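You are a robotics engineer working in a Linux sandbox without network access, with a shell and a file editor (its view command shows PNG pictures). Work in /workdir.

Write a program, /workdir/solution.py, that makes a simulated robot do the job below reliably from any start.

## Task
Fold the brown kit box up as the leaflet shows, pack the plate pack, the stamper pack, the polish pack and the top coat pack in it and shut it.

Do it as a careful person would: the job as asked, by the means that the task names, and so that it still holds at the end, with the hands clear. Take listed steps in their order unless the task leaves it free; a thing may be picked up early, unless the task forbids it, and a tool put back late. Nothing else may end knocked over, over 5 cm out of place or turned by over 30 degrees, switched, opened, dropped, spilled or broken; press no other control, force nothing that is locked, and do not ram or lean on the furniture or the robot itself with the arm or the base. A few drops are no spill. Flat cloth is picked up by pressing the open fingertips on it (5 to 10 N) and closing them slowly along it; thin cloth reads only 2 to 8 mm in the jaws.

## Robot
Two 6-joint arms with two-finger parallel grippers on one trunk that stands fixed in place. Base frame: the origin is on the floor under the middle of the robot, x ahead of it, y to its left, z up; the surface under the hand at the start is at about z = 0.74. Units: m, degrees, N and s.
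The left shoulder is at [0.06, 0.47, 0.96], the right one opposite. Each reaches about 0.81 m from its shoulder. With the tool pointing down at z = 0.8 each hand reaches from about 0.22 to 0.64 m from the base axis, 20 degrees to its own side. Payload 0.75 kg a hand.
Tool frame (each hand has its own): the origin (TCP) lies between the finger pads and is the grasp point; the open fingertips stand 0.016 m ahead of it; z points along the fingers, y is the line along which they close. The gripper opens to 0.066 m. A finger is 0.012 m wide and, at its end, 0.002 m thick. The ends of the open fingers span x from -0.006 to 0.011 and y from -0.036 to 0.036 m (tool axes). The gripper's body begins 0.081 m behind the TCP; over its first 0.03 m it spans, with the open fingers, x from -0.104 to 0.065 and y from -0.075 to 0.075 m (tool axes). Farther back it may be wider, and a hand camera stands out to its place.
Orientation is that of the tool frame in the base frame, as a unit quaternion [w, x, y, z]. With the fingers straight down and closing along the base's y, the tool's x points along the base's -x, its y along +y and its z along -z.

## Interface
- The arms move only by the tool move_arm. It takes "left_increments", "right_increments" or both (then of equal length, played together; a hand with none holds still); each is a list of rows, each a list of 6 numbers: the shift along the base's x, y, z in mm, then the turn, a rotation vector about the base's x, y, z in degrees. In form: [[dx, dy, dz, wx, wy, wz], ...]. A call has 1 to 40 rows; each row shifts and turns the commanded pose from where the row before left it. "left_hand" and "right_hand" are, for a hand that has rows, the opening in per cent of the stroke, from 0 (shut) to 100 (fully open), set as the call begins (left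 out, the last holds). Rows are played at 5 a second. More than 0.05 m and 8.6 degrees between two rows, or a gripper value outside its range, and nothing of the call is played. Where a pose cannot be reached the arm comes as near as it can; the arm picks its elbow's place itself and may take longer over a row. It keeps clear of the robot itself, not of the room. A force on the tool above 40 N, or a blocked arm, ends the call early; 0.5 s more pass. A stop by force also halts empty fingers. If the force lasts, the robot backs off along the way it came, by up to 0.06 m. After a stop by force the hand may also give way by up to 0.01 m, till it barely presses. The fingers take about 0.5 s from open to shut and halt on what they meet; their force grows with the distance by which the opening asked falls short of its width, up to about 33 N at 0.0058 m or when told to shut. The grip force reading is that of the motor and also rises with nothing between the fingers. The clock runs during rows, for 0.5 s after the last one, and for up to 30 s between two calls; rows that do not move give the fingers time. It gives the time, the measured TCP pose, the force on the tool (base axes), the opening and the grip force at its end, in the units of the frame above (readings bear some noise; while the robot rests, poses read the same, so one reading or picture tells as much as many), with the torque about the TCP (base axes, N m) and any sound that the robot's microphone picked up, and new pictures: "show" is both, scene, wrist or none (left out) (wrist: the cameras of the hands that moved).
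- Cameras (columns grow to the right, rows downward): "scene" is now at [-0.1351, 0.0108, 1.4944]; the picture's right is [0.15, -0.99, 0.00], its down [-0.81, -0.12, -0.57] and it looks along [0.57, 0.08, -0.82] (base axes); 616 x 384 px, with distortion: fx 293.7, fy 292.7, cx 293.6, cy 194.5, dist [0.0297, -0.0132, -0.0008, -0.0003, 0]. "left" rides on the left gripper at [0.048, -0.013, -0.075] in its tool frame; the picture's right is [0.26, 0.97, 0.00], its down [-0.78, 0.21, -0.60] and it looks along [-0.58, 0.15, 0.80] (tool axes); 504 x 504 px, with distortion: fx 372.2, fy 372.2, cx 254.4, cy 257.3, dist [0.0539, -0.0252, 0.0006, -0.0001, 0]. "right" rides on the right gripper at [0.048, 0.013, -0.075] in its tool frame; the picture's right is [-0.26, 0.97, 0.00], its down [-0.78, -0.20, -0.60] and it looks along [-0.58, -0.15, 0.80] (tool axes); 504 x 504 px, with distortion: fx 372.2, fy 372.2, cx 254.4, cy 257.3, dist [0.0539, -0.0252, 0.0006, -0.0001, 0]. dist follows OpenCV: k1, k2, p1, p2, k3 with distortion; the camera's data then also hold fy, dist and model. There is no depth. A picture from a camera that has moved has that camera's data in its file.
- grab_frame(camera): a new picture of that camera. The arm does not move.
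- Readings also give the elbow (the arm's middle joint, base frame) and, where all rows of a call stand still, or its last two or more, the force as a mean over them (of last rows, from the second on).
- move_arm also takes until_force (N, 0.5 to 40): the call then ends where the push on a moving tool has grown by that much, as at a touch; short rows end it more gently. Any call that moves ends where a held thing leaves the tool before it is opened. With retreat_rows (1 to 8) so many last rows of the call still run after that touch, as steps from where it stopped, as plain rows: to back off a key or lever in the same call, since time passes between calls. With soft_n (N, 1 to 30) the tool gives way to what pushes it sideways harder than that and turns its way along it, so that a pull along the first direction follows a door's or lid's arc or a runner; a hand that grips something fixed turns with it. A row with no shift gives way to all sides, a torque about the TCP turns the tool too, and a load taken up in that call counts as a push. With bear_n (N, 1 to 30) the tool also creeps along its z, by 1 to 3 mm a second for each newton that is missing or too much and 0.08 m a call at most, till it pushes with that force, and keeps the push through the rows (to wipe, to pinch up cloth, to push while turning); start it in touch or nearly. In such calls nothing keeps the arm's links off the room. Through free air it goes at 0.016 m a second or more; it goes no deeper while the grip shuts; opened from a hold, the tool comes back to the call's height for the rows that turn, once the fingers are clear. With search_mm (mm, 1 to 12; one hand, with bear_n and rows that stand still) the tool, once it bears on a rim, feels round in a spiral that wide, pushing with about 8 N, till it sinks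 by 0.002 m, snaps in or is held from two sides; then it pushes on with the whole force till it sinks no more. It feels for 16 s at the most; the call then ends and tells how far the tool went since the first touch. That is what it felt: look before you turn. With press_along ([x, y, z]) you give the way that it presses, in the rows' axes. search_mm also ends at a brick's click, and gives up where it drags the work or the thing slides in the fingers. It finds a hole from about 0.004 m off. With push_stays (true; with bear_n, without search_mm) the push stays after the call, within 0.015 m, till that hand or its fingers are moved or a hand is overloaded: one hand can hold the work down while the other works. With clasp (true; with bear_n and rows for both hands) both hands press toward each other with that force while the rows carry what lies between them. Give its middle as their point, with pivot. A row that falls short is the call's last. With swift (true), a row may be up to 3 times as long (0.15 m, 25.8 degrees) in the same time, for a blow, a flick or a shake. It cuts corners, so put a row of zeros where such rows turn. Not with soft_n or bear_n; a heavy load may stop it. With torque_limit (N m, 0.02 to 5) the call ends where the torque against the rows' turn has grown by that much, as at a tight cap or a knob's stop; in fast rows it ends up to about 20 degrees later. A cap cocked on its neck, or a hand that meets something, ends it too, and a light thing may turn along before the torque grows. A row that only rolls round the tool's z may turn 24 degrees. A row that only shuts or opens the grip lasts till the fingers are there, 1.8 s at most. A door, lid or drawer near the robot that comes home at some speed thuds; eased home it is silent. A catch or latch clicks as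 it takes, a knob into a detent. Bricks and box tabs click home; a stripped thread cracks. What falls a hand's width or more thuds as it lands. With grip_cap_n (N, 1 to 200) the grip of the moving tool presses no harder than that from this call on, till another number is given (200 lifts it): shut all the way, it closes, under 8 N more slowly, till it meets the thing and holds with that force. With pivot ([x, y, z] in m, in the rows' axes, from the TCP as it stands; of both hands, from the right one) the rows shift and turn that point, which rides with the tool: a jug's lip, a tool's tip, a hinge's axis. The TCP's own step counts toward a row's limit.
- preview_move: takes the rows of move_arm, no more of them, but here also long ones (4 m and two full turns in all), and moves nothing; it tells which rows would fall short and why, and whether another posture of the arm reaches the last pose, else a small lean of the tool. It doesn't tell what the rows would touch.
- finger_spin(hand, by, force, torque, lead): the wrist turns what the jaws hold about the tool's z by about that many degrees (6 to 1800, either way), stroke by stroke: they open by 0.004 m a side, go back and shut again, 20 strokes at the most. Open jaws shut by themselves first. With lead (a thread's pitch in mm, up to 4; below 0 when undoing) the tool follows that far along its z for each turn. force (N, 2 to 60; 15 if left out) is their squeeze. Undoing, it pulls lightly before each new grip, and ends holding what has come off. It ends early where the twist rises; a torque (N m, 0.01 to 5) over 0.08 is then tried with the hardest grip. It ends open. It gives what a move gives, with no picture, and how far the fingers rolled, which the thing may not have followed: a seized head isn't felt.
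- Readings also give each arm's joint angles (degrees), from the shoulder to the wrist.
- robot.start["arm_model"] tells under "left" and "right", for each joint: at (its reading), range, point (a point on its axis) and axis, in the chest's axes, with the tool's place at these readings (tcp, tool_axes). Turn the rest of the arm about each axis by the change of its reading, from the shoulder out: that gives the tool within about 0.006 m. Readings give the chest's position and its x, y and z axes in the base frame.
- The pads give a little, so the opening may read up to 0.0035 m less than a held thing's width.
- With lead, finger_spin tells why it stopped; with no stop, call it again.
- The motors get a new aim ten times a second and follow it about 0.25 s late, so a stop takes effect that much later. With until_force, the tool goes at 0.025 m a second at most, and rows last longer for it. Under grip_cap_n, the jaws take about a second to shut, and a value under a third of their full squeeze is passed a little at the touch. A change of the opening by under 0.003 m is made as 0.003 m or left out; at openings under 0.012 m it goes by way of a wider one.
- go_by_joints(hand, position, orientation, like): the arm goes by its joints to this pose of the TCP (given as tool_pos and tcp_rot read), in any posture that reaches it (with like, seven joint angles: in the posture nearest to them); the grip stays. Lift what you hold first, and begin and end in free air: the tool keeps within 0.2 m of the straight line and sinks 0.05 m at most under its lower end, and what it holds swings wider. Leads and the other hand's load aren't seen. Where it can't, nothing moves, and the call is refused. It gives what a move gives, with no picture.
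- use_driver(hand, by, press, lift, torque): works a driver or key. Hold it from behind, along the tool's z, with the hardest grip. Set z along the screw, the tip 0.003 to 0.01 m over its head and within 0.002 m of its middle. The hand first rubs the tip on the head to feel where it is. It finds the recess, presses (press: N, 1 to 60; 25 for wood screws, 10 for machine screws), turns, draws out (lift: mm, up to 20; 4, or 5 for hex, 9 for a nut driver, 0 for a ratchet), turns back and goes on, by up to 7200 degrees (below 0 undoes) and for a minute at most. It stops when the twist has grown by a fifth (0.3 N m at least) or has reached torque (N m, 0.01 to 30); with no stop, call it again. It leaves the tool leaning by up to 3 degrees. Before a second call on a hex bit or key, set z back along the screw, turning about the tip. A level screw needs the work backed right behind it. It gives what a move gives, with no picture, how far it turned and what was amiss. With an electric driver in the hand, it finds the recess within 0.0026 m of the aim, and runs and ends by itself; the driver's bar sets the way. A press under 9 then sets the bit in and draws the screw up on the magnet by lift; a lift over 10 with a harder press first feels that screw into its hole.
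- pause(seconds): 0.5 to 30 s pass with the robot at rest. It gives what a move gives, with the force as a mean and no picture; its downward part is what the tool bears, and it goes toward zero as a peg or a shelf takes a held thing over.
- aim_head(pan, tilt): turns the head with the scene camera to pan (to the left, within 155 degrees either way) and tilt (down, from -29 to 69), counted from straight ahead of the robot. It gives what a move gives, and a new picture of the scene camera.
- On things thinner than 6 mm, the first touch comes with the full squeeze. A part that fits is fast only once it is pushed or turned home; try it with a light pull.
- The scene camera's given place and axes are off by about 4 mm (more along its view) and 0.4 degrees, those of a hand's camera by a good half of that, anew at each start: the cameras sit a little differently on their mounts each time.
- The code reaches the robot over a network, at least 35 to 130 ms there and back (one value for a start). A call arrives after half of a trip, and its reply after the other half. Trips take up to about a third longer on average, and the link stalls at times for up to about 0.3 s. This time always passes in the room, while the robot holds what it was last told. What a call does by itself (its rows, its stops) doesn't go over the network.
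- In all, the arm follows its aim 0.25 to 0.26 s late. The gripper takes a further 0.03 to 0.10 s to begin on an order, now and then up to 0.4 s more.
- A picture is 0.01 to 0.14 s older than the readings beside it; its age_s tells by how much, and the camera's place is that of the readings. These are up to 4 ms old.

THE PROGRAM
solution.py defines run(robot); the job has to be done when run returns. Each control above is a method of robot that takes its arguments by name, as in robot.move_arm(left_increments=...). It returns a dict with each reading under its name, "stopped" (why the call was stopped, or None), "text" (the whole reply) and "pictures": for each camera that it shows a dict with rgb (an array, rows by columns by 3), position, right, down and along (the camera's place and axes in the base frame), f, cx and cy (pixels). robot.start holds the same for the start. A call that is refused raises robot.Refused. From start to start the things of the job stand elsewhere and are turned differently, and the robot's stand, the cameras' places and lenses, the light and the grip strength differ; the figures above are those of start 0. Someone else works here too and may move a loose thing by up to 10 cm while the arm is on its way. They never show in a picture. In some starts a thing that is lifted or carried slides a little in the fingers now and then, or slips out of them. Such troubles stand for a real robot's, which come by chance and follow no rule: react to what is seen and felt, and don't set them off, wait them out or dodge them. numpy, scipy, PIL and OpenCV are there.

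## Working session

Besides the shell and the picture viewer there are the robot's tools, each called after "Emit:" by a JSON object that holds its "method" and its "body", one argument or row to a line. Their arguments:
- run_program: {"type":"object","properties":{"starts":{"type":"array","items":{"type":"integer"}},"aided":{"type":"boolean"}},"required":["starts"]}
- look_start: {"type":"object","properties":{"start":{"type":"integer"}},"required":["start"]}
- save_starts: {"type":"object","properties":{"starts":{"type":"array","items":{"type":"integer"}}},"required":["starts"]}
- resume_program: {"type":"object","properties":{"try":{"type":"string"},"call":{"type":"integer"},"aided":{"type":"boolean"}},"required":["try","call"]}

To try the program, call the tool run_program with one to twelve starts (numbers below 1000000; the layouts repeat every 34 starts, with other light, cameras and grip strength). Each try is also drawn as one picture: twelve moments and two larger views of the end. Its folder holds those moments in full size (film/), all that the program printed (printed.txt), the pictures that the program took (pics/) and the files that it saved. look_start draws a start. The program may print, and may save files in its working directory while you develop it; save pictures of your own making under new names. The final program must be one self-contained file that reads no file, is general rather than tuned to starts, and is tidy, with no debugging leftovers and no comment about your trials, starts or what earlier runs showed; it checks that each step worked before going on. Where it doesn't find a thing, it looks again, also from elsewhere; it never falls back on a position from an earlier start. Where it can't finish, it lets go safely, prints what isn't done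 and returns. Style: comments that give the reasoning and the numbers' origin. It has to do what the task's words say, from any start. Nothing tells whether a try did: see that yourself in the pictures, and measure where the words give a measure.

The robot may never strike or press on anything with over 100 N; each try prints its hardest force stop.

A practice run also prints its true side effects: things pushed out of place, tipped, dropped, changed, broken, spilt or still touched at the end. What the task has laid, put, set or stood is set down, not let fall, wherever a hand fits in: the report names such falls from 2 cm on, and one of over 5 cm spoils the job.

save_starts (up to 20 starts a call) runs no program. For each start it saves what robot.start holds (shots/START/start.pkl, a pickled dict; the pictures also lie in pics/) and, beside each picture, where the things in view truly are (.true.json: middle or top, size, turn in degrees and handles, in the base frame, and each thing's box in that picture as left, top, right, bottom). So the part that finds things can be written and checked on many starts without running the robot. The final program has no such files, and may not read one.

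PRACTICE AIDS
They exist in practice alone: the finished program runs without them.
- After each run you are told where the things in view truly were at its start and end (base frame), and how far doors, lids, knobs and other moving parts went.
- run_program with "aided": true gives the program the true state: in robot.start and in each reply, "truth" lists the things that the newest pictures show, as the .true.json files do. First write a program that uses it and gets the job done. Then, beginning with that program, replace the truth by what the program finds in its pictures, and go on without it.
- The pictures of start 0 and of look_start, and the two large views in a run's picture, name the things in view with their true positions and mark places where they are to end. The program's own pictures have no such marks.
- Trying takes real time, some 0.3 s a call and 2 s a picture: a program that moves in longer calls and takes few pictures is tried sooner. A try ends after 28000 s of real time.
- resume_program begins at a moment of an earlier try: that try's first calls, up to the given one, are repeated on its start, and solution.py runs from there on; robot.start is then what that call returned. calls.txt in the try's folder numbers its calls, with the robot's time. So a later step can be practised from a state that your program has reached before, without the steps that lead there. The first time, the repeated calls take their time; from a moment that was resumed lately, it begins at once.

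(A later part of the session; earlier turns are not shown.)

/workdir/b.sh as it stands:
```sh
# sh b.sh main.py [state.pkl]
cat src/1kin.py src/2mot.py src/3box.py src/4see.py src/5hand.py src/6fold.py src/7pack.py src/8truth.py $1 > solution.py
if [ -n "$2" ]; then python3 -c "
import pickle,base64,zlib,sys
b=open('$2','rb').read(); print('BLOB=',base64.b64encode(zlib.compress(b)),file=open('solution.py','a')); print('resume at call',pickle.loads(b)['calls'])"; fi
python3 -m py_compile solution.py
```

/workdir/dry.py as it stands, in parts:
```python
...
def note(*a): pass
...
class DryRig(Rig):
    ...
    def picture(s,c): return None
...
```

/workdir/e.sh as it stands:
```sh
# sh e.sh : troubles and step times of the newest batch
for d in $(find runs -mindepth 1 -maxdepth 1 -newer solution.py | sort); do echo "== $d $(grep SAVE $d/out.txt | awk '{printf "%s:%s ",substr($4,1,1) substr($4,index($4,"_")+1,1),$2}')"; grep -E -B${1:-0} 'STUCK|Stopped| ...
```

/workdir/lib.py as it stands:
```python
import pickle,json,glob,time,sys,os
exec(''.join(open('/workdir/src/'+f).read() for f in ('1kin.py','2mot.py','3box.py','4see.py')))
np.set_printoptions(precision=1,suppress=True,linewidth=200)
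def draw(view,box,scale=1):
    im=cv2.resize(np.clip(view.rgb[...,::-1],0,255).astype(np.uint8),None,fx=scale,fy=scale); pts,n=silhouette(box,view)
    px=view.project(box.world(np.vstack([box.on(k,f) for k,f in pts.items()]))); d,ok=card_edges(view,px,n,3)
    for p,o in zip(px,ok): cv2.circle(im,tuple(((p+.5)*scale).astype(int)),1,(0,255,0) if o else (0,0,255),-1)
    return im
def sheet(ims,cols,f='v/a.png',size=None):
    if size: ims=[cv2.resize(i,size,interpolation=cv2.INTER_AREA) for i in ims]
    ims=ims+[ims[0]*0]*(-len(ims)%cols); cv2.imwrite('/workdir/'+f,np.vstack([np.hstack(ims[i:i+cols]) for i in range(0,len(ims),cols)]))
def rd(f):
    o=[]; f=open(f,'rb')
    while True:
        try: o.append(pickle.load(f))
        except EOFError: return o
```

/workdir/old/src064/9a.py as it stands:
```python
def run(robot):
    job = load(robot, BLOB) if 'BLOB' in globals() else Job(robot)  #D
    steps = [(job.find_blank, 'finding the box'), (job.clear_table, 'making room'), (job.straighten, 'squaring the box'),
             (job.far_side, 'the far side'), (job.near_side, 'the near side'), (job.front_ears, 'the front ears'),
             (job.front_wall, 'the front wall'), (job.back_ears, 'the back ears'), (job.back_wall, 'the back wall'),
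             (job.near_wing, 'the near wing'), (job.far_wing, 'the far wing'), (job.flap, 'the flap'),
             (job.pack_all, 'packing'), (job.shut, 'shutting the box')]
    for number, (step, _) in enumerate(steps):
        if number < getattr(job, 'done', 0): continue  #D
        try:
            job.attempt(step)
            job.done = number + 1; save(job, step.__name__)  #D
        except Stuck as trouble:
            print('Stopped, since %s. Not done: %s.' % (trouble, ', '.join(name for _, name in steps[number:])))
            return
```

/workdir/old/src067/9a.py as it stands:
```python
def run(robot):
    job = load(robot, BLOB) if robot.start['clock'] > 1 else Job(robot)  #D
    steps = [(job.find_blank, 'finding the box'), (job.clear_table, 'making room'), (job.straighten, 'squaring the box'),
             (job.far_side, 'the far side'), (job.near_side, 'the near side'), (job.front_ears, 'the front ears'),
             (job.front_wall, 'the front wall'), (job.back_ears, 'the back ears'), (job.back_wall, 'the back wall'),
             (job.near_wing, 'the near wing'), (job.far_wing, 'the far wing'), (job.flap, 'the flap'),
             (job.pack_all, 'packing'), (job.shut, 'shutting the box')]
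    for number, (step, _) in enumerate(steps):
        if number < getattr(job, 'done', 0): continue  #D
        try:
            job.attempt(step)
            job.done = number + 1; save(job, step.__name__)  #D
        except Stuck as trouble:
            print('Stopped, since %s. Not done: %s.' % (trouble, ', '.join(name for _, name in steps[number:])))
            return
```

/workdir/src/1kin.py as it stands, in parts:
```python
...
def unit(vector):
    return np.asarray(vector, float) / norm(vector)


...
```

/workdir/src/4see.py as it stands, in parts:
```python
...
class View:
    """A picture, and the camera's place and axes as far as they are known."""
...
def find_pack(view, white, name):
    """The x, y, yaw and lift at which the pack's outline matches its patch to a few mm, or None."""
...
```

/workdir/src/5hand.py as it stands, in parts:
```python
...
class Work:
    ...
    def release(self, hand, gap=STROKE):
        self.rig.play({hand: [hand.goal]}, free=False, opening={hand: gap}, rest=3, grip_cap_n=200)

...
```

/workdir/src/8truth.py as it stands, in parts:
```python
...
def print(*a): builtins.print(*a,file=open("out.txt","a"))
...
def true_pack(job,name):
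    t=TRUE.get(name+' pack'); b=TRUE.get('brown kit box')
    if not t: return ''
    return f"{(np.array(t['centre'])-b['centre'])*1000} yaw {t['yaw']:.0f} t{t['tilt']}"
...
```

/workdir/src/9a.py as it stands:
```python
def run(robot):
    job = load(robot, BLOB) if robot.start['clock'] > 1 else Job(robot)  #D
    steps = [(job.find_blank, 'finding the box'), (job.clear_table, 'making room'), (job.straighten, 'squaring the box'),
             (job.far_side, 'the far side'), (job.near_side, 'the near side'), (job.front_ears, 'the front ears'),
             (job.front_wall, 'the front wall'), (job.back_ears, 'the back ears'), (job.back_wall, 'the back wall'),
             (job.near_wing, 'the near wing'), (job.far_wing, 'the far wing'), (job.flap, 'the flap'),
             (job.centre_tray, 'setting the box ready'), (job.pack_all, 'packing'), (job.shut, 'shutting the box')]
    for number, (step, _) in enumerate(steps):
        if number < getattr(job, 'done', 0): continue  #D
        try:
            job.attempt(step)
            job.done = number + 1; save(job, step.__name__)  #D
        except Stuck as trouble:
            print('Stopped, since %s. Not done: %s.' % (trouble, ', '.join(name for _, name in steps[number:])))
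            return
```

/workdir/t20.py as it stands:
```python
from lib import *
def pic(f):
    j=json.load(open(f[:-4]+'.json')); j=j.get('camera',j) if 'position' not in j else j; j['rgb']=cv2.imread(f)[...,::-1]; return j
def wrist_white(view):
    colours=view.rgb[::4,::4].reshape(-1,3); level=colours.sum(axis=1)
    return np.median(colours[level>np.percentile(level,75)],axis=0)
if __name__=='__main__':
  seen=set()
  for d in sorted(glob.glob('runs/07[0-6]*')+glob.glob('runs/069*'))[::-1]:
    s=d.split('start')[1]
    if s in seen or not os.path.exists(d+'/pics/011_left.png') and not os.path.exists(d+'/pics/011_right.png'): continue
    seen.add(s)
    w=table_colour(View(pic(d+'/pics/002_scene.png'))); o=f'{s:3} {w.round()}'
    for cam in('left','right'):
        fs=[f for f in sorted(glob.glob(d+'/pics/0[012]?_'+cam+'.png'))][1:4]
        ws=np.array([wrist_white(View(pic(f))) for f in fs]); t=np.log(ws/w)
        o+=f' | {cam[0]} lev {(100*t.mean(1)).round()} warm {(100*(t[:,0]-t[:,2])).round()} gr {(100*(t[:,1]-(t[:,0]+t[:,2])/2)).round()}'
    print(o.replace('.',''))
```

```bash
cd /workdir; cat > src/9g0.py <<'E'
class Job(Job):
    """Test only: lets each pack fall once on its way into the tray."""
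    dropped=()
    def carry(self,name,where,goal,clearance):
        if clearance<70 or name in self.dropped: return super().carry(name,where,goal,clearance)
        self.dropped+=(name,)
        rng=np.random.default_rng(int(self.rig.reply['clock']*1000))
        d=rng.uniform(0,.13); goal=goal.copy(); goal[:2]+=unit((where-goal)[:2])*d; goal[2]+=rng.uniform(-1,1)*d*4
        hand=self.rig.hands['left' if where[1]>0 else 'right']
        def drop():
            self.rig.laden=False; self.release(hand); self.rig.picture('scene'); note(self,'DROP %s d%.0f %s'%(name,d*1000,true_pack(self,name)))
        self.expect_box=drop
        try: return super().carry(name,where,goal,clearance)
        finally: del self.expect_box
E
cat src/9g0.py src/9a.py > src/9g.py; sh b.sh src/9g.py; python3 - <<'E'
import time
from lib import *
import lib
lib.log_pack=lambda *a:print(a[0],round(a[1],2),round(a[3],2),round(a[4][4]*1000) if len(a[4])>4 else 0,round(a[5],2))
from t20 import pic
d='runs/076_start78'; w=np.array([173.6,177,171.2])
for n in (109,112,142):
    t=time.time(); print(find_pack(View(pic(d+'/pics/%03d_right.png'%n)),w,'stamper')*1000,time.time()-t)
E
```

```text
stamper 0.28 1.36 -16 0.33
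[ 575.8 -419.8 -594.7    0. ] 0.13802814483642578
stamper 0.22 1.24 -11 0.18
[ 580.6 -418.1 -582.     0. ] 0.11246085166931152
stamper 0.22 0.58 -6 0.19
[ 587.6 -420.1 -561.     0. ] 0.11573624610900879
```

Emit:
{"method": "run_program", "body": {
  "starts": [146,136,156,161,165,155,157,168,151,139],
  "aided": true
}}

```text
start 146: the program ran to its end; ended at 2123 s after 1588 calls; force stops 0; side effects: none; picture: runs/078_start146/film.png
truly, at the start (base frame, m): brown kit box middle [0.431, -0.082, 0.741], turned 175.0 degrees; plate pack middle [0.462, -0.415, 0.751], turned 34.0 degrees; brown kit box inside top [0.43, -0.083, 0.742], turned 175.0 degrees; stamper pack middle [0.592, -0.418, 0.753], turned 147.0 degrees; polish pack middle [0.511, 0.394, 0.753], turned 73.0 degrees; top coat pack middle [0.467, 0.303, 0.753], turned 5.0 degrees; brown kit box right back ear middle [0.304, -0.192, 0.741], turned to 0.0 degrees (shut 90.0, open 0.0); brown kit box back wall middle [0.42, -0.202, 0.741], turned to -0.0 degrees (shut 90.0, open 0.0); brown kit box right lid wing middle [0.302, -0.314, 0.741], turned to 0.0 degrees (shut 90.0, open 0.0); brown kit box lid middle [0.41, -0.319, 0.741], turned to -0.0 degrees (shut 90.0, open 0.0); brown kit box right side middle [0.314, -0.072, 0.741], turned to -0.0 degrees (shut 90.0, open 0.0); brown kit box right front ear middle [0.325, 0.049, 0.741], turned to -0.0 degrees (shut 90.0, open 0.0); brown kit box left back ear middle [0.537, -0.212, 0.741], turned to 0.0 degrees (shut 90.0, open 0.0); brown kit box left lid wing middle [0.518, -0.332, 0.741], turned to 0.0 degrees (shut 90.0, open 0.0); brown kit box inner wall middle [0.446, 0.094, 0.741], turned to -0.0 degrees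 (shut 90.0, open 0.0); brown kit box wall top middle [0.443, 0.066, 0.741], turned to -0.0 degrees (shut 90.0, open 0.0)
truly, at the end (base frame, m): brown kit box middle [0.356, 0.008, 0.741], turned -180.0 degrees; plate pack middle [0.355, -0.025, 0.751], turned 0.0 degrees; brown kit box inside top [0.356, 0.007, 0.742], turned -180.0 degrees; stamper pack middle [0.307, 0.046, 0.755], turned -90.0 degrees; polish pack middle [0.402, 0.054, 0.755], turned 91.0 degrees; top coat pack middle [0.356, 0.047, 0.755], turned -90.0 degrees
truly, parts that move: brown kit box right back ear turns from 90 (shut) to 0 (open) degrees: 0 at the start, -25.8 to 157.8 on the way, 89.5 at the end; brown kit box back wall turns from 90 (shut) to 0 (open) degrees: -0 at the start, -3.5 to 90.9 on the way, 87.8 at the end; brown kit box right lid wing turns from 90 (shut) to 0 (open) degrees: 0 at the start, 0 to 164 on the way, 97.8 at the end; brown kit box lid turns from 90 (shut) to 0 (open) degrees: -0 at the start, -2.1 to 93 on the way, 93 at the end; brown kit box right side turns from 90 (shut) to 0 (open) degrees: -0 at the start, -0 to 148.3 on the way, 90.2 at the end; brown kit box right front ear turns from 90 (shut) to 0 (open) degrees: -0 at the start, -25.8 to 149.1 on the way, 89.6 at the end; brown kit box left back ear turns from 90 (shut) to 0 (open) degrees: 0 at the start, -27.5 to 159.9 on the way, 89.6 at the end; brown kit box left lid wing turns from 90 (shut) to 0 (open) degrees: 0 at the start, 0 to 160 on the way, 95 at the end

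start 136: the program ran to its end; ended at 1961 s after 1484 calls; force stops 0; side effects: kit coat was dropped, not set down; top coat pack was let fall 7 cm into its place; picture: runs/078_start136/film.png
truly, at the start (base frame, m): brown kit box middle [0.338, 0.119, 0.741], turned 4.0 degrees; plate pack middle [0.475, -0.374, 0.749], turned -14.0 degrees; brown kit box inside top [0.338, 0.121, 0.742], turned 4.0 degrees; stamper pack middle [0.29, -0.239, 0.753], turned -48.0 degrees; polish pack middle [0.557, 0.337, 0.753], turned 129.0 degrees; top coat pack middle [0.557, 0.517, 0.753], turned 156.0 degrees; brown kit box inner wall middle [0.349, -0.057, 0.741], turned to -0.0 degrees (shut 90.0, open 0.0); brown kit box wall top middle [0.347, -0.029, 0.741], turned to -0.0 degrees (shut 90.0, open 0.0); brown kit box front wall middle [0.346, -0.001, 0.741], turned to -0.0 degrees (shut 90.0, open 0.0); brown kit box left front ear middle [0.229, -0.009, 0.741], turned to -0.0 degrees (shut 90.0, open 0.0); brown kit box right front ear middle [0.462, 0.005, 0.741], turned to -0.0 degrees (shut 90.0, open 0.0); brown kit box right back ear middle [0.447, 0.246, 0.741], turned to 0.0 degrees (shut 90.0, open 0.0); brown kit box right lid wing middle [0.431, 0.367, 0.741], turned to 0.0 degrees (shut 90.0, open 0.0); brown kit box back wall middle [0.331, 0.24, 0.741], turned to -0.0 degrees (shut 90.0, open 0.0); brown kit box lid middle [0.323, 0.357, 0.741], turned to 0.0 degrees (shut 90.0, open 0.0); brown kit box left side middle [0.221, 0.112, 0.741], turned to -0.0 degrees (shut 90.0, open 0.0)
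truly, at the end (base frame, m): brown kit box middle [0.355, 0.001, 0.741], turned 2.0 degrees; plate pack middle [0.349, -0.036, 0.751], turned 2.0 degrees; brown kit box inside top [0.355, 0.002, 0.742], turned 2.0 degrees; stamper pack middle [0.309, 0.036, 0.755], turned -88.0 degrees; polish pack middle [0.401, 0.049, 0.756], turned 92.0 degrees; top coat pack middle [0.353, 0.047, 0.755], turned 92.0 degrees
truly, parts that move: brown kit box inner wall turns from 90 (shut) to 0 (open) degrees: -0 at the start, -0 to 105.9 on the way, 90 at the end; brown kit box wall top turns from 90 (shut) to 0 (open) degrees: -0 at the start, -0.2 to 102.7 on the way, 89.2 at the end; brown kit box front wall turns from 90 (shut) to 0 (open) degrees: -0 at the start, -0 to 90.5 on the way, 89.5 at the end; brown kit box left front ear turns from 90 (shut) to 0 (open) degrees: -0 at the start, -24.1 to 150 on the way, 89.6 at the end; brown kit box right front ear turns from 90 (shut) to 0 (open) degrees: -0 at the start, -27.7 to 154.1 on the way, 89.6 at the end; brown kit box right back ear turns from 90 (shut) to 0 (open) degrees: 0 at the start, -27.7 to 157.8 on the way, 89.6 at the end; brown kit box right lid wing turns from 90 (shut) to 0 (open) degrees: 0 at the start, 0 to 162.2 on the way, 96.9 at the end; brown kit box back wall turns from 90 (shut) to 0 (open) degrees: -0 at the start, -3.6 to 90.6 on the way, 88 at the end

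start 156: the program ran to its end; ended at 1714 s after 1294 calls; force stops 0; side effects: kit plates was dropped, not set down; plate pack was let fall 5 cm into its place; picture: runs/078_start156/film.png
truly, at the start (base frame, m): brown kit box middle [0.464, -0.133, 0.741], turned 16.0 degrees; plate pack middle [0.394, -0.539, 0.749], turned -128.0 degrees; brown kit box inside top [0.463, -0.132, 0.742], turned 16.0 degrees; stamper pack middle [0.664, -0.317, 0.753], turned 63.0 degrees; polish pack middle [0.477, 0.319, 0.753], turned 19.0 degrees; top coat pack middle [0.327, 0.339, 0.753], turned -161.0 degrees; brown kit box inner wall middle [0.513, -0.303, 0.741], turned to -0.0 degrees (shut 90.0, open 0.0); brown kit box wall top middle [0.505, -0.277, 0.741], turned to -0.0 degrees (shut 90.0, open 0.0); brown kit box left front ear middle [0.385, -0.283, 0.741], turned to -0.0 degrees (shut 90.0, open 0.0); brown kit box front wall middle [0.497, -0.249, 0.741], turned to -0.0 degrees (shut 90.0, open 0.0); brown kit box right front ear middle [0.61, -0.218, 0.741], turned to -0.0 degrees (shut 90.0, open 0.0); brown kit box left lid wing middle [0.292, 0.068, 0.741], turned to 0.0 degrees (shut 90.0, open 0.0); brown kit box left side middle [0.351, -0.166, 0.741], turned to 0.0 degrees (shut 90.0, open 0.0); brown kit box left back ear middle [0.318, -0.051, 0.741], turned to 0.0 degrees (shut 90.0, open 0.0); brown kit box lid middle [0.397, 0.095, 0.741], turned to 0.0 degrees (shut 90.0, open 0.0); brown kit box back wall middle [0.43, -0.017, 0.741], turned to -0.0 degrees (shut 90.0, open 0.0)
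truly, at the end (base frame, m): brown kit box middle [0.349, -0.012, 0.741], turned 0.0 degrees; plate pack middle [0.345, -0.089, 0.769], turned -180.0 degrees; brown kit box inside top [0.349, -0.011, 0.742], turned 0.0 degrees; stamper pack middle [0.543, -0.536, 0.753], turned 2.0 degrees; polish pack middle [0.346, 0.541, 0.753], turned 0.0 degrees; top coat pack middle [0.502, 0.542, 0.753], turned -180.0 degrees; brown kit box lid flap middle [0.349, 0.326, 0.761], turned to 66.7 degrees (shut 90.0, open 0.0); brown kit box left lid wing middle [0.264, 0.23, 0.762], turned to 96.2 degrees (shut 90.0, open 0.0); brown kit box lid middle [0.349, 0.226, 0.742], turned to -2.1 degrees (shut 90.0, open 0.0); brown kit box right lid wing middle [0.434, 0.23, 0.763], turned to 95.1 degrees (shut 90.0, open 0.0)
truly, parts that move: brown kit box inner wall turns from 90 (shut) to 0 (open) degrees: -0 at the start, -0 to 106.4 on the way, 90.1 at the end; brown kit box wall top turns from 90 (shut) to 0 (open) degrees: -0 at the start, -0.1 to 101.3 on the way, 89 at the end; brown kit box left front ear turns from 90 (shut) to 0 (open) degrees: -0 at the start, -31.1 to 147.3 on the way, 89.6 at the end; brown kit box front wall turns from 90 (shut) to 0 (open) degrees: -0 at the start, -0 to 90.5 on the way, 89.5 at the end; brown kit box right front ear turns from 90 (shut) to 0 (open) degrees: -0 at the start, -28.4 to 151.8 on the way, 89.6 at the end; brown kit box left lid wing turns from 90 (shut) to 0 (open) degrees: 0 at the start, 0 to 161.6 on the way, 96.2 at the end; brown kit box left side turns from 90 (shut) to 0 (open) degrees: 0 at the start, -0.2 to 150.8 on the way, 91.3 at the end; brown kit box left back ear turns from 90 (shut) to 0 (open) degrees: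 0 at the start, -31.1 to 155.7 on the way, 91.3 at the end

start 161: the program ran to its end; ended at 2340 s after 1742 calls; force stops 0; side effects: kit stamper was dropped, not set down; stamper pack was let fall 7 cm into its place; picture: runs/078_start161/film.png
truly, at the start (base frame, m): brown kit box middle [0.443, -0.032, 0.741], turned -20.0 degrees; plate pack middle [0.415, -0.41, 0.749], turned -152.0 degrees; brown kit box inside top [0.443, -0.031, 0.742], turned -20.0 degrees; stamper pack middle [0.582, -0.423, 0.753], turned -100.0 degrees; polish pack middle [0.318, 0.347, 0.753], turned -50.0 degrees; top coat pack middle [0.424, 0.435, 0.753], turned -32.0 degrees; brown kit box right front ear middle [0.512, -0.186, 0.741], turned to -0.0 degrees (shut 90.0, open 0.0); brown kit box inner wall middle [0.384, -0.199, 0.741], turned to -0.0 degrees (shut 90.0, open 0.0); brown kit box wall top middle [0.393, -0.173, 0.741], turned to -0.0 degrees (shut 90.0, open 0.0); brown kit box front wall middle [0.403, -0.146, 0.741], turned to -0.0 degrees (shut 90.0, open 0.0); brown kit box left back ear middle [0.373, 0.12, 0.741], turned to 0.0 degrees (shut 90.0, open 0.0); brown kit box left side middle [0.333, 0.007, 0.741], turned to 0.0 degrees (shut 90.0, open 0.0); brown kit box left lid wing middle [0.422, 0.232, 0.741], turned to 0.0 degrees (shut 90.0, open 0.0); brown kit box back wall middle [0.483, 0.081, 0.741], turned to -0.0 degrees (shut 90.0, open 0.0); brown kit box right side middle [0.553, -0.072, 0.741], turned to 0.0 degrees (shut 90.0, open 0.0); brown kit box left front ear middle [0.292, -0.108, 0.741], turned to -0.0 degrees (shut 90.0, open 0.0)
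truly, at the end (base frame, m): brown kit box middle [0.358, -0.015, 0.741], turned 2.0 degrees; plate pack middle [0.359, -0.046, 0.751], turned -179.0 degrees; brown kit box inside top [0.358, -0.014, 0.742], turned 2.0 degrees; stamper pack middle [0.306, 0.028, 0.755], turned -88.0 degrees; polish pack middle [0.399, 0.04, 0.755], turned -88.0 degrees; top coat pack middle [0.353, 0.031, 0.755], turned -88.0 degrees
truly, parts that move: brown kit box right front ear turns from 90 (shut) to 0 (open) degrees: -0 at the start, -23.7 to 149.8 on the way, 89.6 at the end; brown kit box inner wall turns from 90 (shut) to 0 (open) degrees: -0 at the start, -0 to 106.4 on the way, 90.5 at the end; brown kit box wall top turns from 90 (shut) to 0 (open) degrees: -0 at the start, -0.1 to 99.8 on the way, 88.7 at the end; brown kit box front wall turns from 90 (shut) to 0 (open) degrees: -0 at the start, -0 to 90.5 on the way, 89.5 at the end; brown kit box left back ear turns from 90 (shut) to 0 (open) degrees: 0 at the start, -16.8 to 158.3 on the way, 89.5 at the end; brown kit box left side turns from 90 (shut) to 0 (open) degrees: 0 at the start, 0 to 145.3 on the way, 90.2 at the end; brown kit box left lid wing turns from 90 (shut) to 0 (open) degrees: 0 at the start, 0 to 163.1 on the way, 97 at the end; brown kit box back wall turns from 90 (shut) to 0 (open) degrees: -0 at the start, -3.7 to 90.7 on the way, 88.2 at the end

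start 165: the program ran to its end; ended at 2038 s after 1527 calls; force stops 0; side effects: kit stamper was dropped, not set down; stamper pack was let fall 7 cm into its place; picture: runs/078_start165/film.png
truly, at the start (base frame, m): brown kit box middle [0.475, 0.041, 0.741], turned -12.0 degrees; plate pack middle [0.417, -0.502, 0.749], turned -98.0 degrees; brown kit box inside top [0.475, 0.042, 0.742], turned -12.0 degrees; stamper pack middle [0.386, -0.238, 0.753], turned -158.0 degrees; polish pack middle [0.374, 0.435, 0.753], turned 65.0 degrees; top coat pack middle [0.625, 0.443, 0.753], turned -15.0 degrees; brown kit box left front ear middle [0.335, -0.054, 0.741], turned to -0.0 degrees (shut 90.0, open 0.0); brown kit box left lid wing middle [0.418, 0.299, 0.741], turned to 0.0 degrees (shut 90.0, open 0.0); brown kit box lid middle [0.523, 0.273, 0.741], turned to 0.0 degrees (shut 90.0, open 0.0); brown kit box left back ear middle [0.385, 0.182, 0.741], turned to 0.0 degrees (shut 90.0, open 0.0); brown kit box wall top middle [0.444, -0.105, 0.741], turned to -0.0 degrees (shut 90.0, open 0.0); brown kit box front wall middle [0.45, -0.077, 0.741], turned to -0.0 degrees (shut 90.0, open 0.0); brown kit box inner wall middle [0.438, -0.133, 0.741], turned to -0.0 degrees (shut 90.0, open 0.0); brown kit box back wall middle [0.499, 0.159, 0.741], turned to -0.0 degrees (shut 90.0, open 0.0); brown kit box left side middle [0.36, 0.065, 0.741], turned to 0.0 degrees (shut 90.0, open 0.0); brown kit box lid flap middle [0.546, 0.384, 0.741], turned to 0.0 degrees (shut 90.0, open 0.0)
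truly, at the end (base frame, m): brown kit box middle [0.382, -0.01, 0.741], turned -1.0 degrees; plate pack middle [0.378, -0.043, 0.751], turned 178.0 degrees; brown kit box inside top [0.382, -0.009, 0.742], turned -1.0 degrees; stamper pack middle [0.335, 0.033, 0.755], turned -91.0 degrees; polish pack middle [0.428, 0.033, 0.755], turned -92.0 degrees; top coat pack middle [0.529, 0.537, 0.753], turned 0.0 degrees; brown kit box lid flap middle [0.388, 0.326, 0.762], turned to 69.5 degrees (shut 90.0, open 0.0); brown kit box left lid wing middle [0.302, 0.233, 0.762], turned to 97.7 degrees (shut 90.0, open 0.0); brown kit box lid middle [0.387, 0.228, 0.741], turned to -0.8 degrees (shut 90.0, open 0.0); brown kit box right lid wing middle [0.472, 0.23, 0.762], turned to 95.3 degrees (shut 90.0, open 0.0)
truly, parts that move: brown kit box left front ear turns from 90 (shut) to 0 (open) degrees: -0 at the start, -27.7 to 146.7 on the way, 89.6 at the end; brown kit box left lid wing turns from 90 (shut) to 0 (open) degrees: 0 at the start, 0 to 163.7 on the way, 97.7 at the end; brown kit box lid turns from 90 (shut) to 0 (open) degrees: 0 at the start, -2.1 to 10.8 on the way, -0.8 at the end; brown kit box left back ear turns from 90 (shut) to 0 (open) degrees: 0 at the start, -27.7 to 160 on the way, 92.9 at the end; brown kit box wall top turns from 90 (shut) to 0 (open) degrees: -0 at the start, -0.1 to 100.3 on the way, 90.3 at the end; brown kit box front wall turns from 90 (shut) to 0 (open) degrees: -0 at the start, -0 to 90.5 on the way, 89.5 at the end; brown kit box inner wall turns from 90 (shut) to 0 (open) degrees: -0 at the start, -0 to 104.6 on the way, 88.9 at the end; brown kit box back wall turns from 90 (shut) to 0 (open) degrees: -0 at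 the start, -3.6 to 84.9 on the way, 0.7 at the end

start 155: the program ran to its end; ended at 1982 s after 1570 calls; force stops 1, the hardest at 40 N; side effects: stamper pack was let fall 5 cm into its place; picture: runs/078_start155/film.png
truly, at the start (base frame, m): brown kit box middle [0.396, 0.059, 0.741], turned 168.0 degrees; plate pack middle [0.376, -0.338, 0.75], turned -138.0 degrees; brown kit box inside top [0.396, 0.058, 0.742], turned 168.0 degrees; stamper pack middle [0.498, -0.323, 0.753], turned -163.0 degrees; polish pack middle [0.574, 0.421, 0.753], turned -161.0 degrees; top coat pack middle [0.377, 0.326, 0.753], turned 77.0 degrees; brown kit box back wall middle [0.372, -0.059, 0.741], turned to -0.0 degrees (shut 90.0, open 0.0); brown kit box lid middle [0.349, -0.174, 0.741], turned to 0.0 degrees (shut 90.0, open 0.0); brown kit box right back ear middle [0.258, -0.035, 0.741], turned to 0.0 degrees (shut 90.0, open 0.0); brown kit box inner wall middle [0.432, 0.233, 0.741], turned to -0.0 degrees (shut 90.0, open 0.0); brown kit box wall top middle [0.426, 0.205, 0.741], turned to -0.0 degrees (shut 90.0, open 0.0); brown kit box right lid wing middle [0.242, -0.156, 0.741], turned to 0.0 degrees (shut 90.0, open 0.0); brown kit box front wall middle [0.42, 0.177, 0.741], turned to -0.0 degrees (shut 90.0, open 0.0); brown kit box left back ear middle [0.487, -0.082, 0.741], turned to 0.0 degrees (shut 90.0, open 0.0); brown kit box right front ear middle [0.306, 0.201, 0.741], turned to -0.0 degrees (shut 90.0, open 0.0); brown kit box left lid wing middle [0.454, -0.199, 0.741], turned to 0.0 degrees (shut 90.0, open 0.0)
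truly, at the end (base frame, m): brown kit box middle [0.368, 0.012, 0.741], turned 180.0 degrees; plate pack middle [0.368, -0.026, 0.751], turned -179.0 degrees; stamper pack middle [0.321, 0.048, 0.755], turned -89.0 degrees; polish pack middle [0.412, 0.053, 0.755], turned 90.0 degrees; top coat pack middle [0.366, 0.053, 0.755], turned 84.0 degrees
truly, parts that move: brown kit box back wall turns from 90 (shut) to 0 (open) degrees: -0 at the start, -3.9 to 91 on the way, 87.8 at the end; brown kit box lid turns from 90 (shut) to 0 (open) degrees: 0 at the start, -2.2 to 93.8 on the way, 93.8 at the end; brown kit box right back ear turns from 90 (shut) to 0 (open) degrees: 0 at the start, -9.4 to 153.9 on the way, 89.6 at the end; brown kit box inner wall turns from 90 (shut) to 0 (open) degrees: -0 at the start, -0 to 105.7 on the way, 91.2 at the end; brown kit box wall top turns from 90 (shut) to 0 (open) degrees: -0 at the start, -0.2 to 102.1 on the way, 88 at the end; brown kit box right lid wing turns from 90 (shut) to 0 (open) degrees: 0 at the start, 0 to 159.8 on the way, 94.7 at the end; brown kit box front wall turns from 90 (shut) to 0 (open) degrees: -0 at the start, -0 to 90.5 on the way, 89.5 at the end; brown kit box left back ear turns from 90 (shut) to 0 (open) degrees: 0 at the start, -30.5 to 155.5 on the way, 89.6 at the end

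start 157: the program ran to its end; ended at 2171 s after 1589 calls; force stops 0; side effects: plate pack was let fall 4 cm into its place; picture: runs/078_start157/film.png
truly, at the start (base frame, m): brown kit box middle [0.429, 0.061, 0.741], turned 165.0 degrees; plate pack middle [0.47, -0.238, 0.751], turned 12.0 degrees; brown kit box inside top [0.429, 0.06, 0.742], turned 165.0 degrees; stamper pack middle [0.391, -0.373, 0.753], turned -152.0 degrees; polish pack middle [0.553, 0.381, 0.753], turned 112.0 degrees; top coat pack middle [0.265, 0.44, 0.753], turned -88.0 degrees; brown kit box right front ear middle [0.348, 0.209, 0.741], turned to -0.0 degrees (shut 90.0, open 0.0); brown kit box lid middle [0.367, -0.168, 0.741], turned to -0.0 degrees (shut 90.0, open 0.0); brown kit box back wall middle [0.397, -0.055, 0.741], turned to -0.0 degrees (shut 90.0, open 0.0); brown kit box right lid wing middle [0.261, -0.143, 0.741], turned to 0.0 degrees (shut 90.0, open 0.0); brown kit box right back ear middle [0.285, -0.024, 0.741], turned to 0.0 degrees (shut 90.0, open 0.0); brown kit box front wall middle [0.461, 0.178, 0.741], turned to -0.0 degrees (shut 90.0, open 0.0); brown kit box wall top middle [0.468, 0.205, 0.741], turned to -0.0 degrees (shut 90.0, open 0.0); brown kit box inner wall middle [0.476, 0.232, 0.741], turned to -0.0 degrees (shut 90.0, open 0.0); brown kit box right side middle [0.316, 0.092, 0.741], turned to -0.0 degrees (shut 90.0, open 0.0); brown kit box left lid wing middle [0.47, -0.2, 0.741], turned to -0.0 degrees (shut 90.0, open 0.0)
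truly, at the end (base frame, m): brown kit box middle [0.354, 0.005, 0.741], turned 179.0 degrees; plate pack middle [0.352, -0.011, 0.751], turned -2.0 degrees; brown kit box inside top [0.354, 0.004, 0.742], turned 179.0 degrees; stamper pack middle [0.305, 0.048, 0.755], turned -91.0 degrees; polish pack middle [0.398, 0.051, 0.755], turned 90.0 degrees; top coat pack middle [0.35, 0.052, 0.755], turned -91.0 degrees; brown kit box lid middle [0.352, -0.111, 0.846], turned to 87.1 degrees (shut 90.0, open 0.0); brown kit box right lid wing middle [0.267, -0.089, 0.843], turned to 96.9 degrees (shut 90.0, open 0.0); brown kit box lid flap middle [0.353, -0.062, 0.935], turned to 67.5 degrees (shut 90.0, open 0.0)
truly, parts that move: brown kit box right front ear turns from 90 (shut) to 0 (open) degrees: -0 at the start, -27.6 to 150.1 on the way, 90 at the end; brown kit box lid turns from 90 (shut) to 0 (open) degrees: -0 at the start, -2.4 to 135.2 on the way, 87.1 at the end; brown kit box back wall turns from 90 (shut) to 0 (open) degrees: -0 at the start, -3.8 to 86.4 on the way, 21.4 at the end; brown kit box right lid wing turns from 90 (shut) to 0 (open) degrees: 0 at the start, 0 to 162.2 on the way, 96.9 at the end; brown kit box right back ear turns from 90 (shut) to 0 (open) degrees: 0 at the start, -27.6 to 172 on the way, 172 at the end; brown kit box front wall turns from 90 (shut) to 0 (open) degrees: -0 at the start, -0 to 90.5 on the way, 89.5 at the end; brown kit box wall top turns from 90 (shut) to 0 (open) degrees: -0 at the start, -0.1 to 99.7 on the way, 82.8 at the end; brown kit box inner wall turns from 90 (shut) to 0 (open) degrees: -0 at the start, -0 to 106.3 on the way, 96.4 at the end

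start 168: the program ran to its end; ended at 2134 s after 1677 calls; force stops 1, the hardest at 40 N; side effects: none; picture: runs/078_start168/film.png
truly, at the start (base frame, m): brown kit box middle [0.442, 0.111, 0.741], turned 167.0 degrees; plate pack middle [0.461, -0.361, 0.749], turned -28.0 degrees; brown kit box inside top [0.442, 0.11, 0.742], turned 167.0 degrees; stamper pack middle [0.492, -0.471, 0.753], turned 162.0 degrees; polish pack middle [0.416, 0.302, 0.755], turned 177.0 degrees; top coat pack middle [0.501, 0.395, 0.753], turned -72.0 degrees; brown kit box right lid wing middle [0.281, -0.099, 0.741], turned to 0.0 degrees (shut 90.0, open 0.0); brown kit box lid middle [0.388, -0.12, 0.741], turned to 0.0 degrees (shut 90.0, open 0.0); brown kit box lid flap middle [0.362, -0.23, 0.741], turned to 0.0 degrees (shut 90.0, open 0.0); brown kit box right front ear middle [0.357, 0.257, 0.741], turned to 0.0 degrees (shut 90.0, open 0.0); brown kit box back wall middle [0.415, -0.006, 0.741], turned to -0.0 degrees (shut 90.0, open 0.0); brown kit box right back ear middle [0.301, 0.021, 0.741], turned to 0.0 degrees (shut 90.0, open 0.0); brown kit box right side middle [0.328, 0.138, 0.741], turned to 0.0 degrees (shut 90.0, open 0.0); brown kit box left lid wing middle [0.492, -0.148, 0.741], turned to 0.0 degrees (shut 90.0, open 0.0); brown kit box front wall middle [0.47, 0.229, 0.741], turned to -0.0 degrees (shut 90.0, open 0.0); brown kit box wall top middle [0.477, 0.257, 0.741], turned to 0.0 degrees (shut 90.0, open 0.0)
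truly, at the end (base frame, m): brown kit box middle [0.379, 0.0, 0.741], turned -178.0 degrees; plate pack middle [0.377, -0.035, 0.751], turned 2.0 degrees; stamper pack middle [0.324, 0.033, 0.755], turned -84.0 degrees; polish pack middle [0.419, 0.04, 0.755], turned 91.0 degrees; top coat pack middle [0.373, 0.045, 0.755], turned -88.0 degrees
truly, parts that move: brown kit box right lid wing turns from 90 (shut) to 0 (open) degrees: 0 at the start, 0 to 160.5 on the way, 95.5 at the end; brown kit box lid turns from 90 (shut) to 0 (open) degrees: 0 at the start, -2.1 to 93.9 on the way, 93.9 at the end; brown kit box lid flap turns from 90 (shut) to 0 (open) degrees: 0 at the start, -23.6 to 112.3 on the way, 111.7 at the end; brown kit box right front ear turns from 90 (shut) to 0 (open) degrees: 0 at the start, -24.9 to 145.2 on the way, 89.6 at the end; brown kit box back wall turns from 90 (shut) to 0 (open) degrees: -0 at the start, -3.9 to 91 on the way, 87.8 at the end; brown kit box right back ear turns from 90 (shut) to 0 (open) degrees: 0 at the start, -24.8 to 156.8 on the way, 89.5 at the end; brown kit box right side turns from 90 (shut) to 0 (open) degrees: 0 at the start, -8.3 to 148 on the way, 90.6 at the end; brown kit box left lid wing turns from 90 (shut) to 0 (open) degrees: 0 at the start, 0 to 160.3 on the way, 95.3 at the end

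start 151: the program ran to its end; ended at 1941 s after 1579 calls; force stops 1, the hardest at 40 N; side effects: kit plates was dropped, not set down; kit stamper was dropped, not set down; plate pack was let fall 6 cm into its place; stamper pack was let fall 5 cm into its place; picture: runs/078_start151/film.png
truly, at the start (base frame, m): brown kit box middle [0.408, 0.076, 0.741], turned 167.0 degrees; plate pack middle [0.306, -0.399, 0.749], turned 59.0 degrees; brown kit box inside top [0.408, 0.075, 0.742], turned 167.0 degrees; stamper pack middle [0.585, -0.385, 0.753], turned 132.0 degrees; polish pack middle [0.364, 0.331, 0.753], turned -15.0 degrees; top coat pack middle [0.498, 0.377, 0.753], turned 152.0 degrees; brown kit box lid middle [0.355, -0.155, 0.741], turned to 0.0 degrees (shut 90.0, open 0.0); brown kit box right lid wing middle [0.249, -0.135, 0.741], turned to 0.0 degrees (shut 90.0, open 0.0); brown kit box back wall middle [0.381, -0.041, 0.741], turned to -0.0 degrees (shut 90.0, open 0.0); brown kit box right back ear middle [0.268, -0.015, 0.741], turned to 0.0 degrees (shut 90.0, open 0.0); brown kit box lid flap middle [0.33, -0.265, 0.741], turned to 0.0 degrees (shut 90.0, open 0.0); brown kit box left lid wing middle [0.46, -0.183, 0.741], turned to 0.0 degrees (shut 90.0, open 0.0); brown kit box right front ear middle [0.322, 0.221, 0.741], turned to -0.0 degrees (shut 90.0, open 0.0); brown kit box right side middle [0.294, 0.102, 0.741], turned to 0.0 degrees (shut 90.0, open 0.0); brown kit box left back ear middle [0.495, -0.067, 0.741], turned to 0.0 degrees (shut 90.0, open 0.0); brown kit box front wall middle [0.436, 0.194, 0.741], turned to -0.0 degrees (shut 90.0, open 0.0)
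truly, at the end (base frame, m): brown kit box middle [0.352, 0.001, 0.741], turned 179.0 degrees; plate pack middle [0.35, -0.037, 0.751], turned -1.0 degrees; brown kit box inside top [0.352, 0.0, 0.742], turned 179.0 degrees; stamper pack middle [0.305, 0.037, 0.755], turned -91.0 degrees; polish pack middle [0.397, 0.046, 0.755], turned 90.0 degrees; top coat pack middle [0.469, 0.541, 0.753], turned 180.0 degrees; brown kit box lid flap middle [0.348, -0.337, 0.761], turned to 64.4 degrees (shut 90.0, open 0.0); brown kit box right lid wing middle [0.264, -0.24, 0.762], turned to 95.7 degrees (shut 90.0, open 0.0); brown kit box lid middle [0.349, -0.236, 0.742], turned to -2.1 degrees (shut 90.0, open 0.0); brown kit box left lid wing middle [0.435, -0.241, 0.763], turned to 94.5 degrees (shut 90.0, open 0.0)
truly, parts that move: brown kit box lid turns from 90 (shut) to 0 (open) degrees: 0 at the start, -2.1 to 10.9 on the way, -2.1 at the end; brown kit box right lid wing turns from 90 (shut) to 0 (open) degrees: 0 at the start, 0 to 160.4 on the way, 95.7 at the end; brown kit box back wall turns from 90 (shut) to 0 (open) degrees: -0 at the start, -3.4 to 85.3 on the way, 1.7 at the end; brown kit box right back ear turns from 90 (shut) to 0 (open) degrees: 0 at the start, -25.1 to 157.2 on the way, 92.4 at the end; brown kit box lid flap turns from 90 (shut) to 0 (open) degrees: 0 at the start, -22.7 to 111.4 on the way, 64.4 at the end; brown kit box left lid wing turns from 90 (shut) to 0 (open) degrees: 0 at the start, 0 to 160.2 on the way, 94.5 at the end; brown kit box right front ear turns from 90 (shut) to 0 (open) degrees: -0 at the start, -25.1 to 148.3 on the way, 89.6 at the end; brown kit box right side turns from 90 (shut) to 0 (open) degrees: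 0 at the start, 0 to 148.1 on the way, 91.3 at the end

start 139: the program ran to its end; ended at 2137 s after 1720 calls; force stops 0; side effects: kit stamper was dropped, not set down; kit coat was dropped, not set down; stamper pack was let fall 5 cm into its place; top coat pack was let fall 7 cm into its place; picture: runs/078_start139/film.png
truly, at the start (base frame, m): brown kit box middle [0.416, 0.059, 0.741], turned 163.0 degrees; plate pack middle [0.347, -0.395, 0.749], turned 107.0 degrees; brown kit box inside top [0.416, 0.057, 0.742], turned 163.0 degrees; stamper pack middle [0.579, -0.411, 0.753], turned -32.0 degrees; polish pack middle [0.581, 0.299, 0.753], turned -165.0 degrees; top coat pack middle [0.437, 0.38, 0.753], turned 15.0 degrees; brown kit box lid middle [0.346, -0.169, 0.741], turned to 0.0 degrees (shut 90.0, open 0.0); brown kit box right lid wing middle [0.242, -0.141, 0.741], turned to 0.0 degrees (shut 90.0, open 0.0); brown kit box right front ear middle [0.34, 0.209, 0.741], turned to -0.0 degrees (shut 90.0, open 0.0); brown kit box right side middle [0.304, 0.093, 0.741], turned to 0.0 degrees (shut 90.0, open 0.0); brown kit box back wall middle [0.381, -0.057, 0.741], turned to -0.0 degrees (shut 90.0, open 0.0); brown kit box lid flap middle [0.313, -0.277, 0.741], turned to 0.0 degrees (shut 90.0, open 0.0); brown kit box right back ear middle [0.269, -0.022, 0.741], turned to 0.0 degrees (shut 90.0, open 0.0); brown kit box left lid wing middle [0.449, -0.204, 0.741], turned to 0.0 degrees (shut 90.0, open 0.0); brown kit box front wall middle [0.451, 0.174, 0.741], turned to -0.0 degrees (shut 90.0, open 0.0); brown kit box wall top middle [0.46, 0.201, 0.741], turned to -0.0 degrees (shut 90.0, open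 0.0)
truly, at the end (base frame, m): brown kit box middle [0.354, 0.005, 0.741], turned -180.0 degrees; plate pack middle [0.353, -0.028, 0.751], turned -179.0 degrees; stamper pack middle [0.307, 0.041, 0.755], turned 91.0 degrees; polish pack middle [0.4, 0.045, 0.755], turned 90.0 degrees; top coat pack middle [0.354, 0.049, 0.755], turned -89.0 degrees
truly, parts that move: brown kit box lid turns from 90 (shut) to 0 (open) degrees: 0 at the start, -2.6 to 94.1 on the way, 94.1 at the end; brown kit box right lid wing turns from 90 (shut) to 0 (open) degrees: 0 at the start, 0 to 156.4 on the way, 92.6 at the end; brown kit box right front ear turns from 90 (shut) to 0 (open) degrees: -0 at the start, -26.8 to 150.4 on the way, 89.6 at the end; brown kit box right side turns from 90 (shut) to 0 (open) degrees: 0 at the start, 0 to 148.6 on the way, 91.4 at the end; brown kit box back wall turns from 90 (shut) to 0 (open) degrees: -0 at the start, -3.1 to 91 on the way, 87.8 at the end; brown kit box lid flap turns from 90 (shut) to 0 (open) degrees: 0 at the start, -22 to 113.6 on the way, 112.9 at the end; brown kit box right back ear turns from 90 (shut) to 0 (open) degrees: 0 at the start, -26.8 to 155.2 on the way, 89.6 at the end; brown kit box left lid wing turns from 90 (shut) to 0 (open) degrees: 0 at the start, 0 to 156.9 on the way, 92.6 at the end
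```

```bash
cd /workdir && sh e.sh 2>&1 | head -150; ls runs | tail -15; wc -l src/*.py
```

```text
== runs/078_start136 fb:37s ct:162s ss:244s fs:368s ns:476s fe:595s fw:714s be:898s bw:1125s nw:1196s fw:1317s ff:1358s ct:1398s pa:1820s ss:1961s 
== runs/078_start139 fb:36s ct:207s ss:296s fs:383s ns:484s fe:601s fw:727s be:887s bw:1152s nw:1225s fw:1311s ff:1382s ct:1417s pa:1992s ss:2136s 
STUCK the polish pack is not in sight
--
STUCK the polish pack is not in sight
== runs/078_start146 fb:37s ct:204s ss:291s fs:372s ns:493s fe:622s fw:756s be:921s bw:1202s nw:1330s fw:1429s ff:1478s ct:1534s pa:1985s ss:2122s 
== runs/078_start151 fb:35s ct:223s ss:339s fs:426s ns:523s fe:640s fw:767s be:933s bw:1279s nw:1346s fw:1431s ff:1474s ct:1524s 
    863 stopped in row 2 (left hand): the force on the tool passed its limit at 40 N (the readings are from after the stop); the commanded pose is now
STUCK the arm fell short (stopped in row 2 (left hand): the force on the tool passed its limit at 40 N (the readings are from after the stop); the com
--
STUCK the polish pack is not in sight
--
STUCK the polish pack is not in sight
--
STUCK the polish pack is not in sight
--
STUCK the polish pack is not in sight
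--
Stopped, since the polish pack is not in sight. Not done: packing, shutting the box.
== runs/078_start155 fb:35s ct:195s ss:275s fs:357s ns:460s fe:586s fw:711s be:859s bw:1132s nw:1197s fw:1277s ff:1323s ct:1363s pa:1847s ss:1982s 
    726 stopped in row 2 (left hand): the force on the tool passed its limit at 40 N (the readings are from after the stop); the commanded pose is now
STUCK the arm fell short (stopped in row 2 (left hand): the force on the tool passed its limit at 40 N (the readings are from after the stop); the com
== runs/078_start156 fb:37s ct:241s ss:328s fs:411s ns:514s fe:641s fw:762s be:922s bw:1265s nw:1346s fw:1442s ff:1486s ct:1527s 
STUCK the plate pack is not in sight
--
STUCK the plate pack is not in sight
--
STUCK the plate pack is not in sight
--
STUCK the plate pack is not in sight
--
Stopped, since the plate pack is not in sight. Not done: packing, shutting the box.
== runs/078_start157 fb:38s ct:233s ss:327s fs:407s ns:506s fe:629s fw:760s be:920s bw:1232s nw:1308s fw:1492s ff:1537s ct:1574s pa:2011s 
STUCK the polish pack is not in sight
--
STUCK the box is not in sight
--
STUCK the box is not in sight
--
STUCK the box is not in sight
--
STUCK the box is not in sight
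--
Stopped, since the box is not in sight. Not done: shutting the box.
== runs/078_start161 fb:38s ct:238s ss:328s fs:418s ns:630s fe:769s fw:903s be:1081s bw:1322s nw:1389s fw:1492s ff:1544s ct:1592s pa:2190s ss:2340s 
STUCK the polish pack is not in sight
--
STUCK the polish pack is not in sight
--
STUCK the polish pack is not in sight
== runs/078_start165 fb:38s ct:214s ss:293s fs:387s ns:564s fe:700s fw:830s be:1014s bw:1236s nw:1314s fw:1405s ff:1449s ct:1493s 
STUCK the polish pack is not in sight
--
STUCK the polish pack is not in sight
--
STUCK the polish pack is not in sight
--
STUCK the polish pack is not in sight
--
Stopped, since the polish pack is not in sight. Not done: packing, shutting the box.
== runs/078_start168 fb:36s ct:217s ss:316s fs:396s ns:514s fe:656s fw:777s be:924s bw:1327s nw:1399s fw:1490s ff:1532s ct:1580s pa:2005s ss:2134s 
    804 stopped in row 2 (left hand): the force on the tool passed its limit at 40 N (the readings are from after the stop); the commanded pose is now
STUCK the arm fell short (stopped in row 2 (left hand): the force on the tool passed its limit at 40 N (the readings are from after the stop); the com
--
STUCK the polish pack is not in sight
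--
STUCK the polish pack is not in sight
077_start124
077_start125
077_start128
077_start132
077_start134
078_start136
078_start139
078_start146
078_start151
078_start155
078_start156
078_start157
078_start161
078_start165
078_start168
    91 src/1kin.py
   209 src/2mot.py
    79 src/3box.py
   346 src/4see.py
   415 src/5hand.py
   329 src/6fold.py
   270 src/7pack.py
    67 src/8truth.py
    15 src/9a.py
     6 src/9b.py
    21 src/9c.py
    38 src/9d.py
    16 src/9e.py
    15 src/9f.py
    29 src/9g.py
    14 src/9g0.py
    43 src/e1.py
    46 src/e2.py
    52 src/e3.py
    53 src/e4.py
    21 src/e5.py
    32 src/kin0.py
    85 src/mot0.py
   234 src/old5hand.py
   170 src/old6fold.py
   264 src/old6fold2.py
    45 src/old7pack.py
    82 src/old8truth.py
    67 src/vis0.py
  3154 total
```

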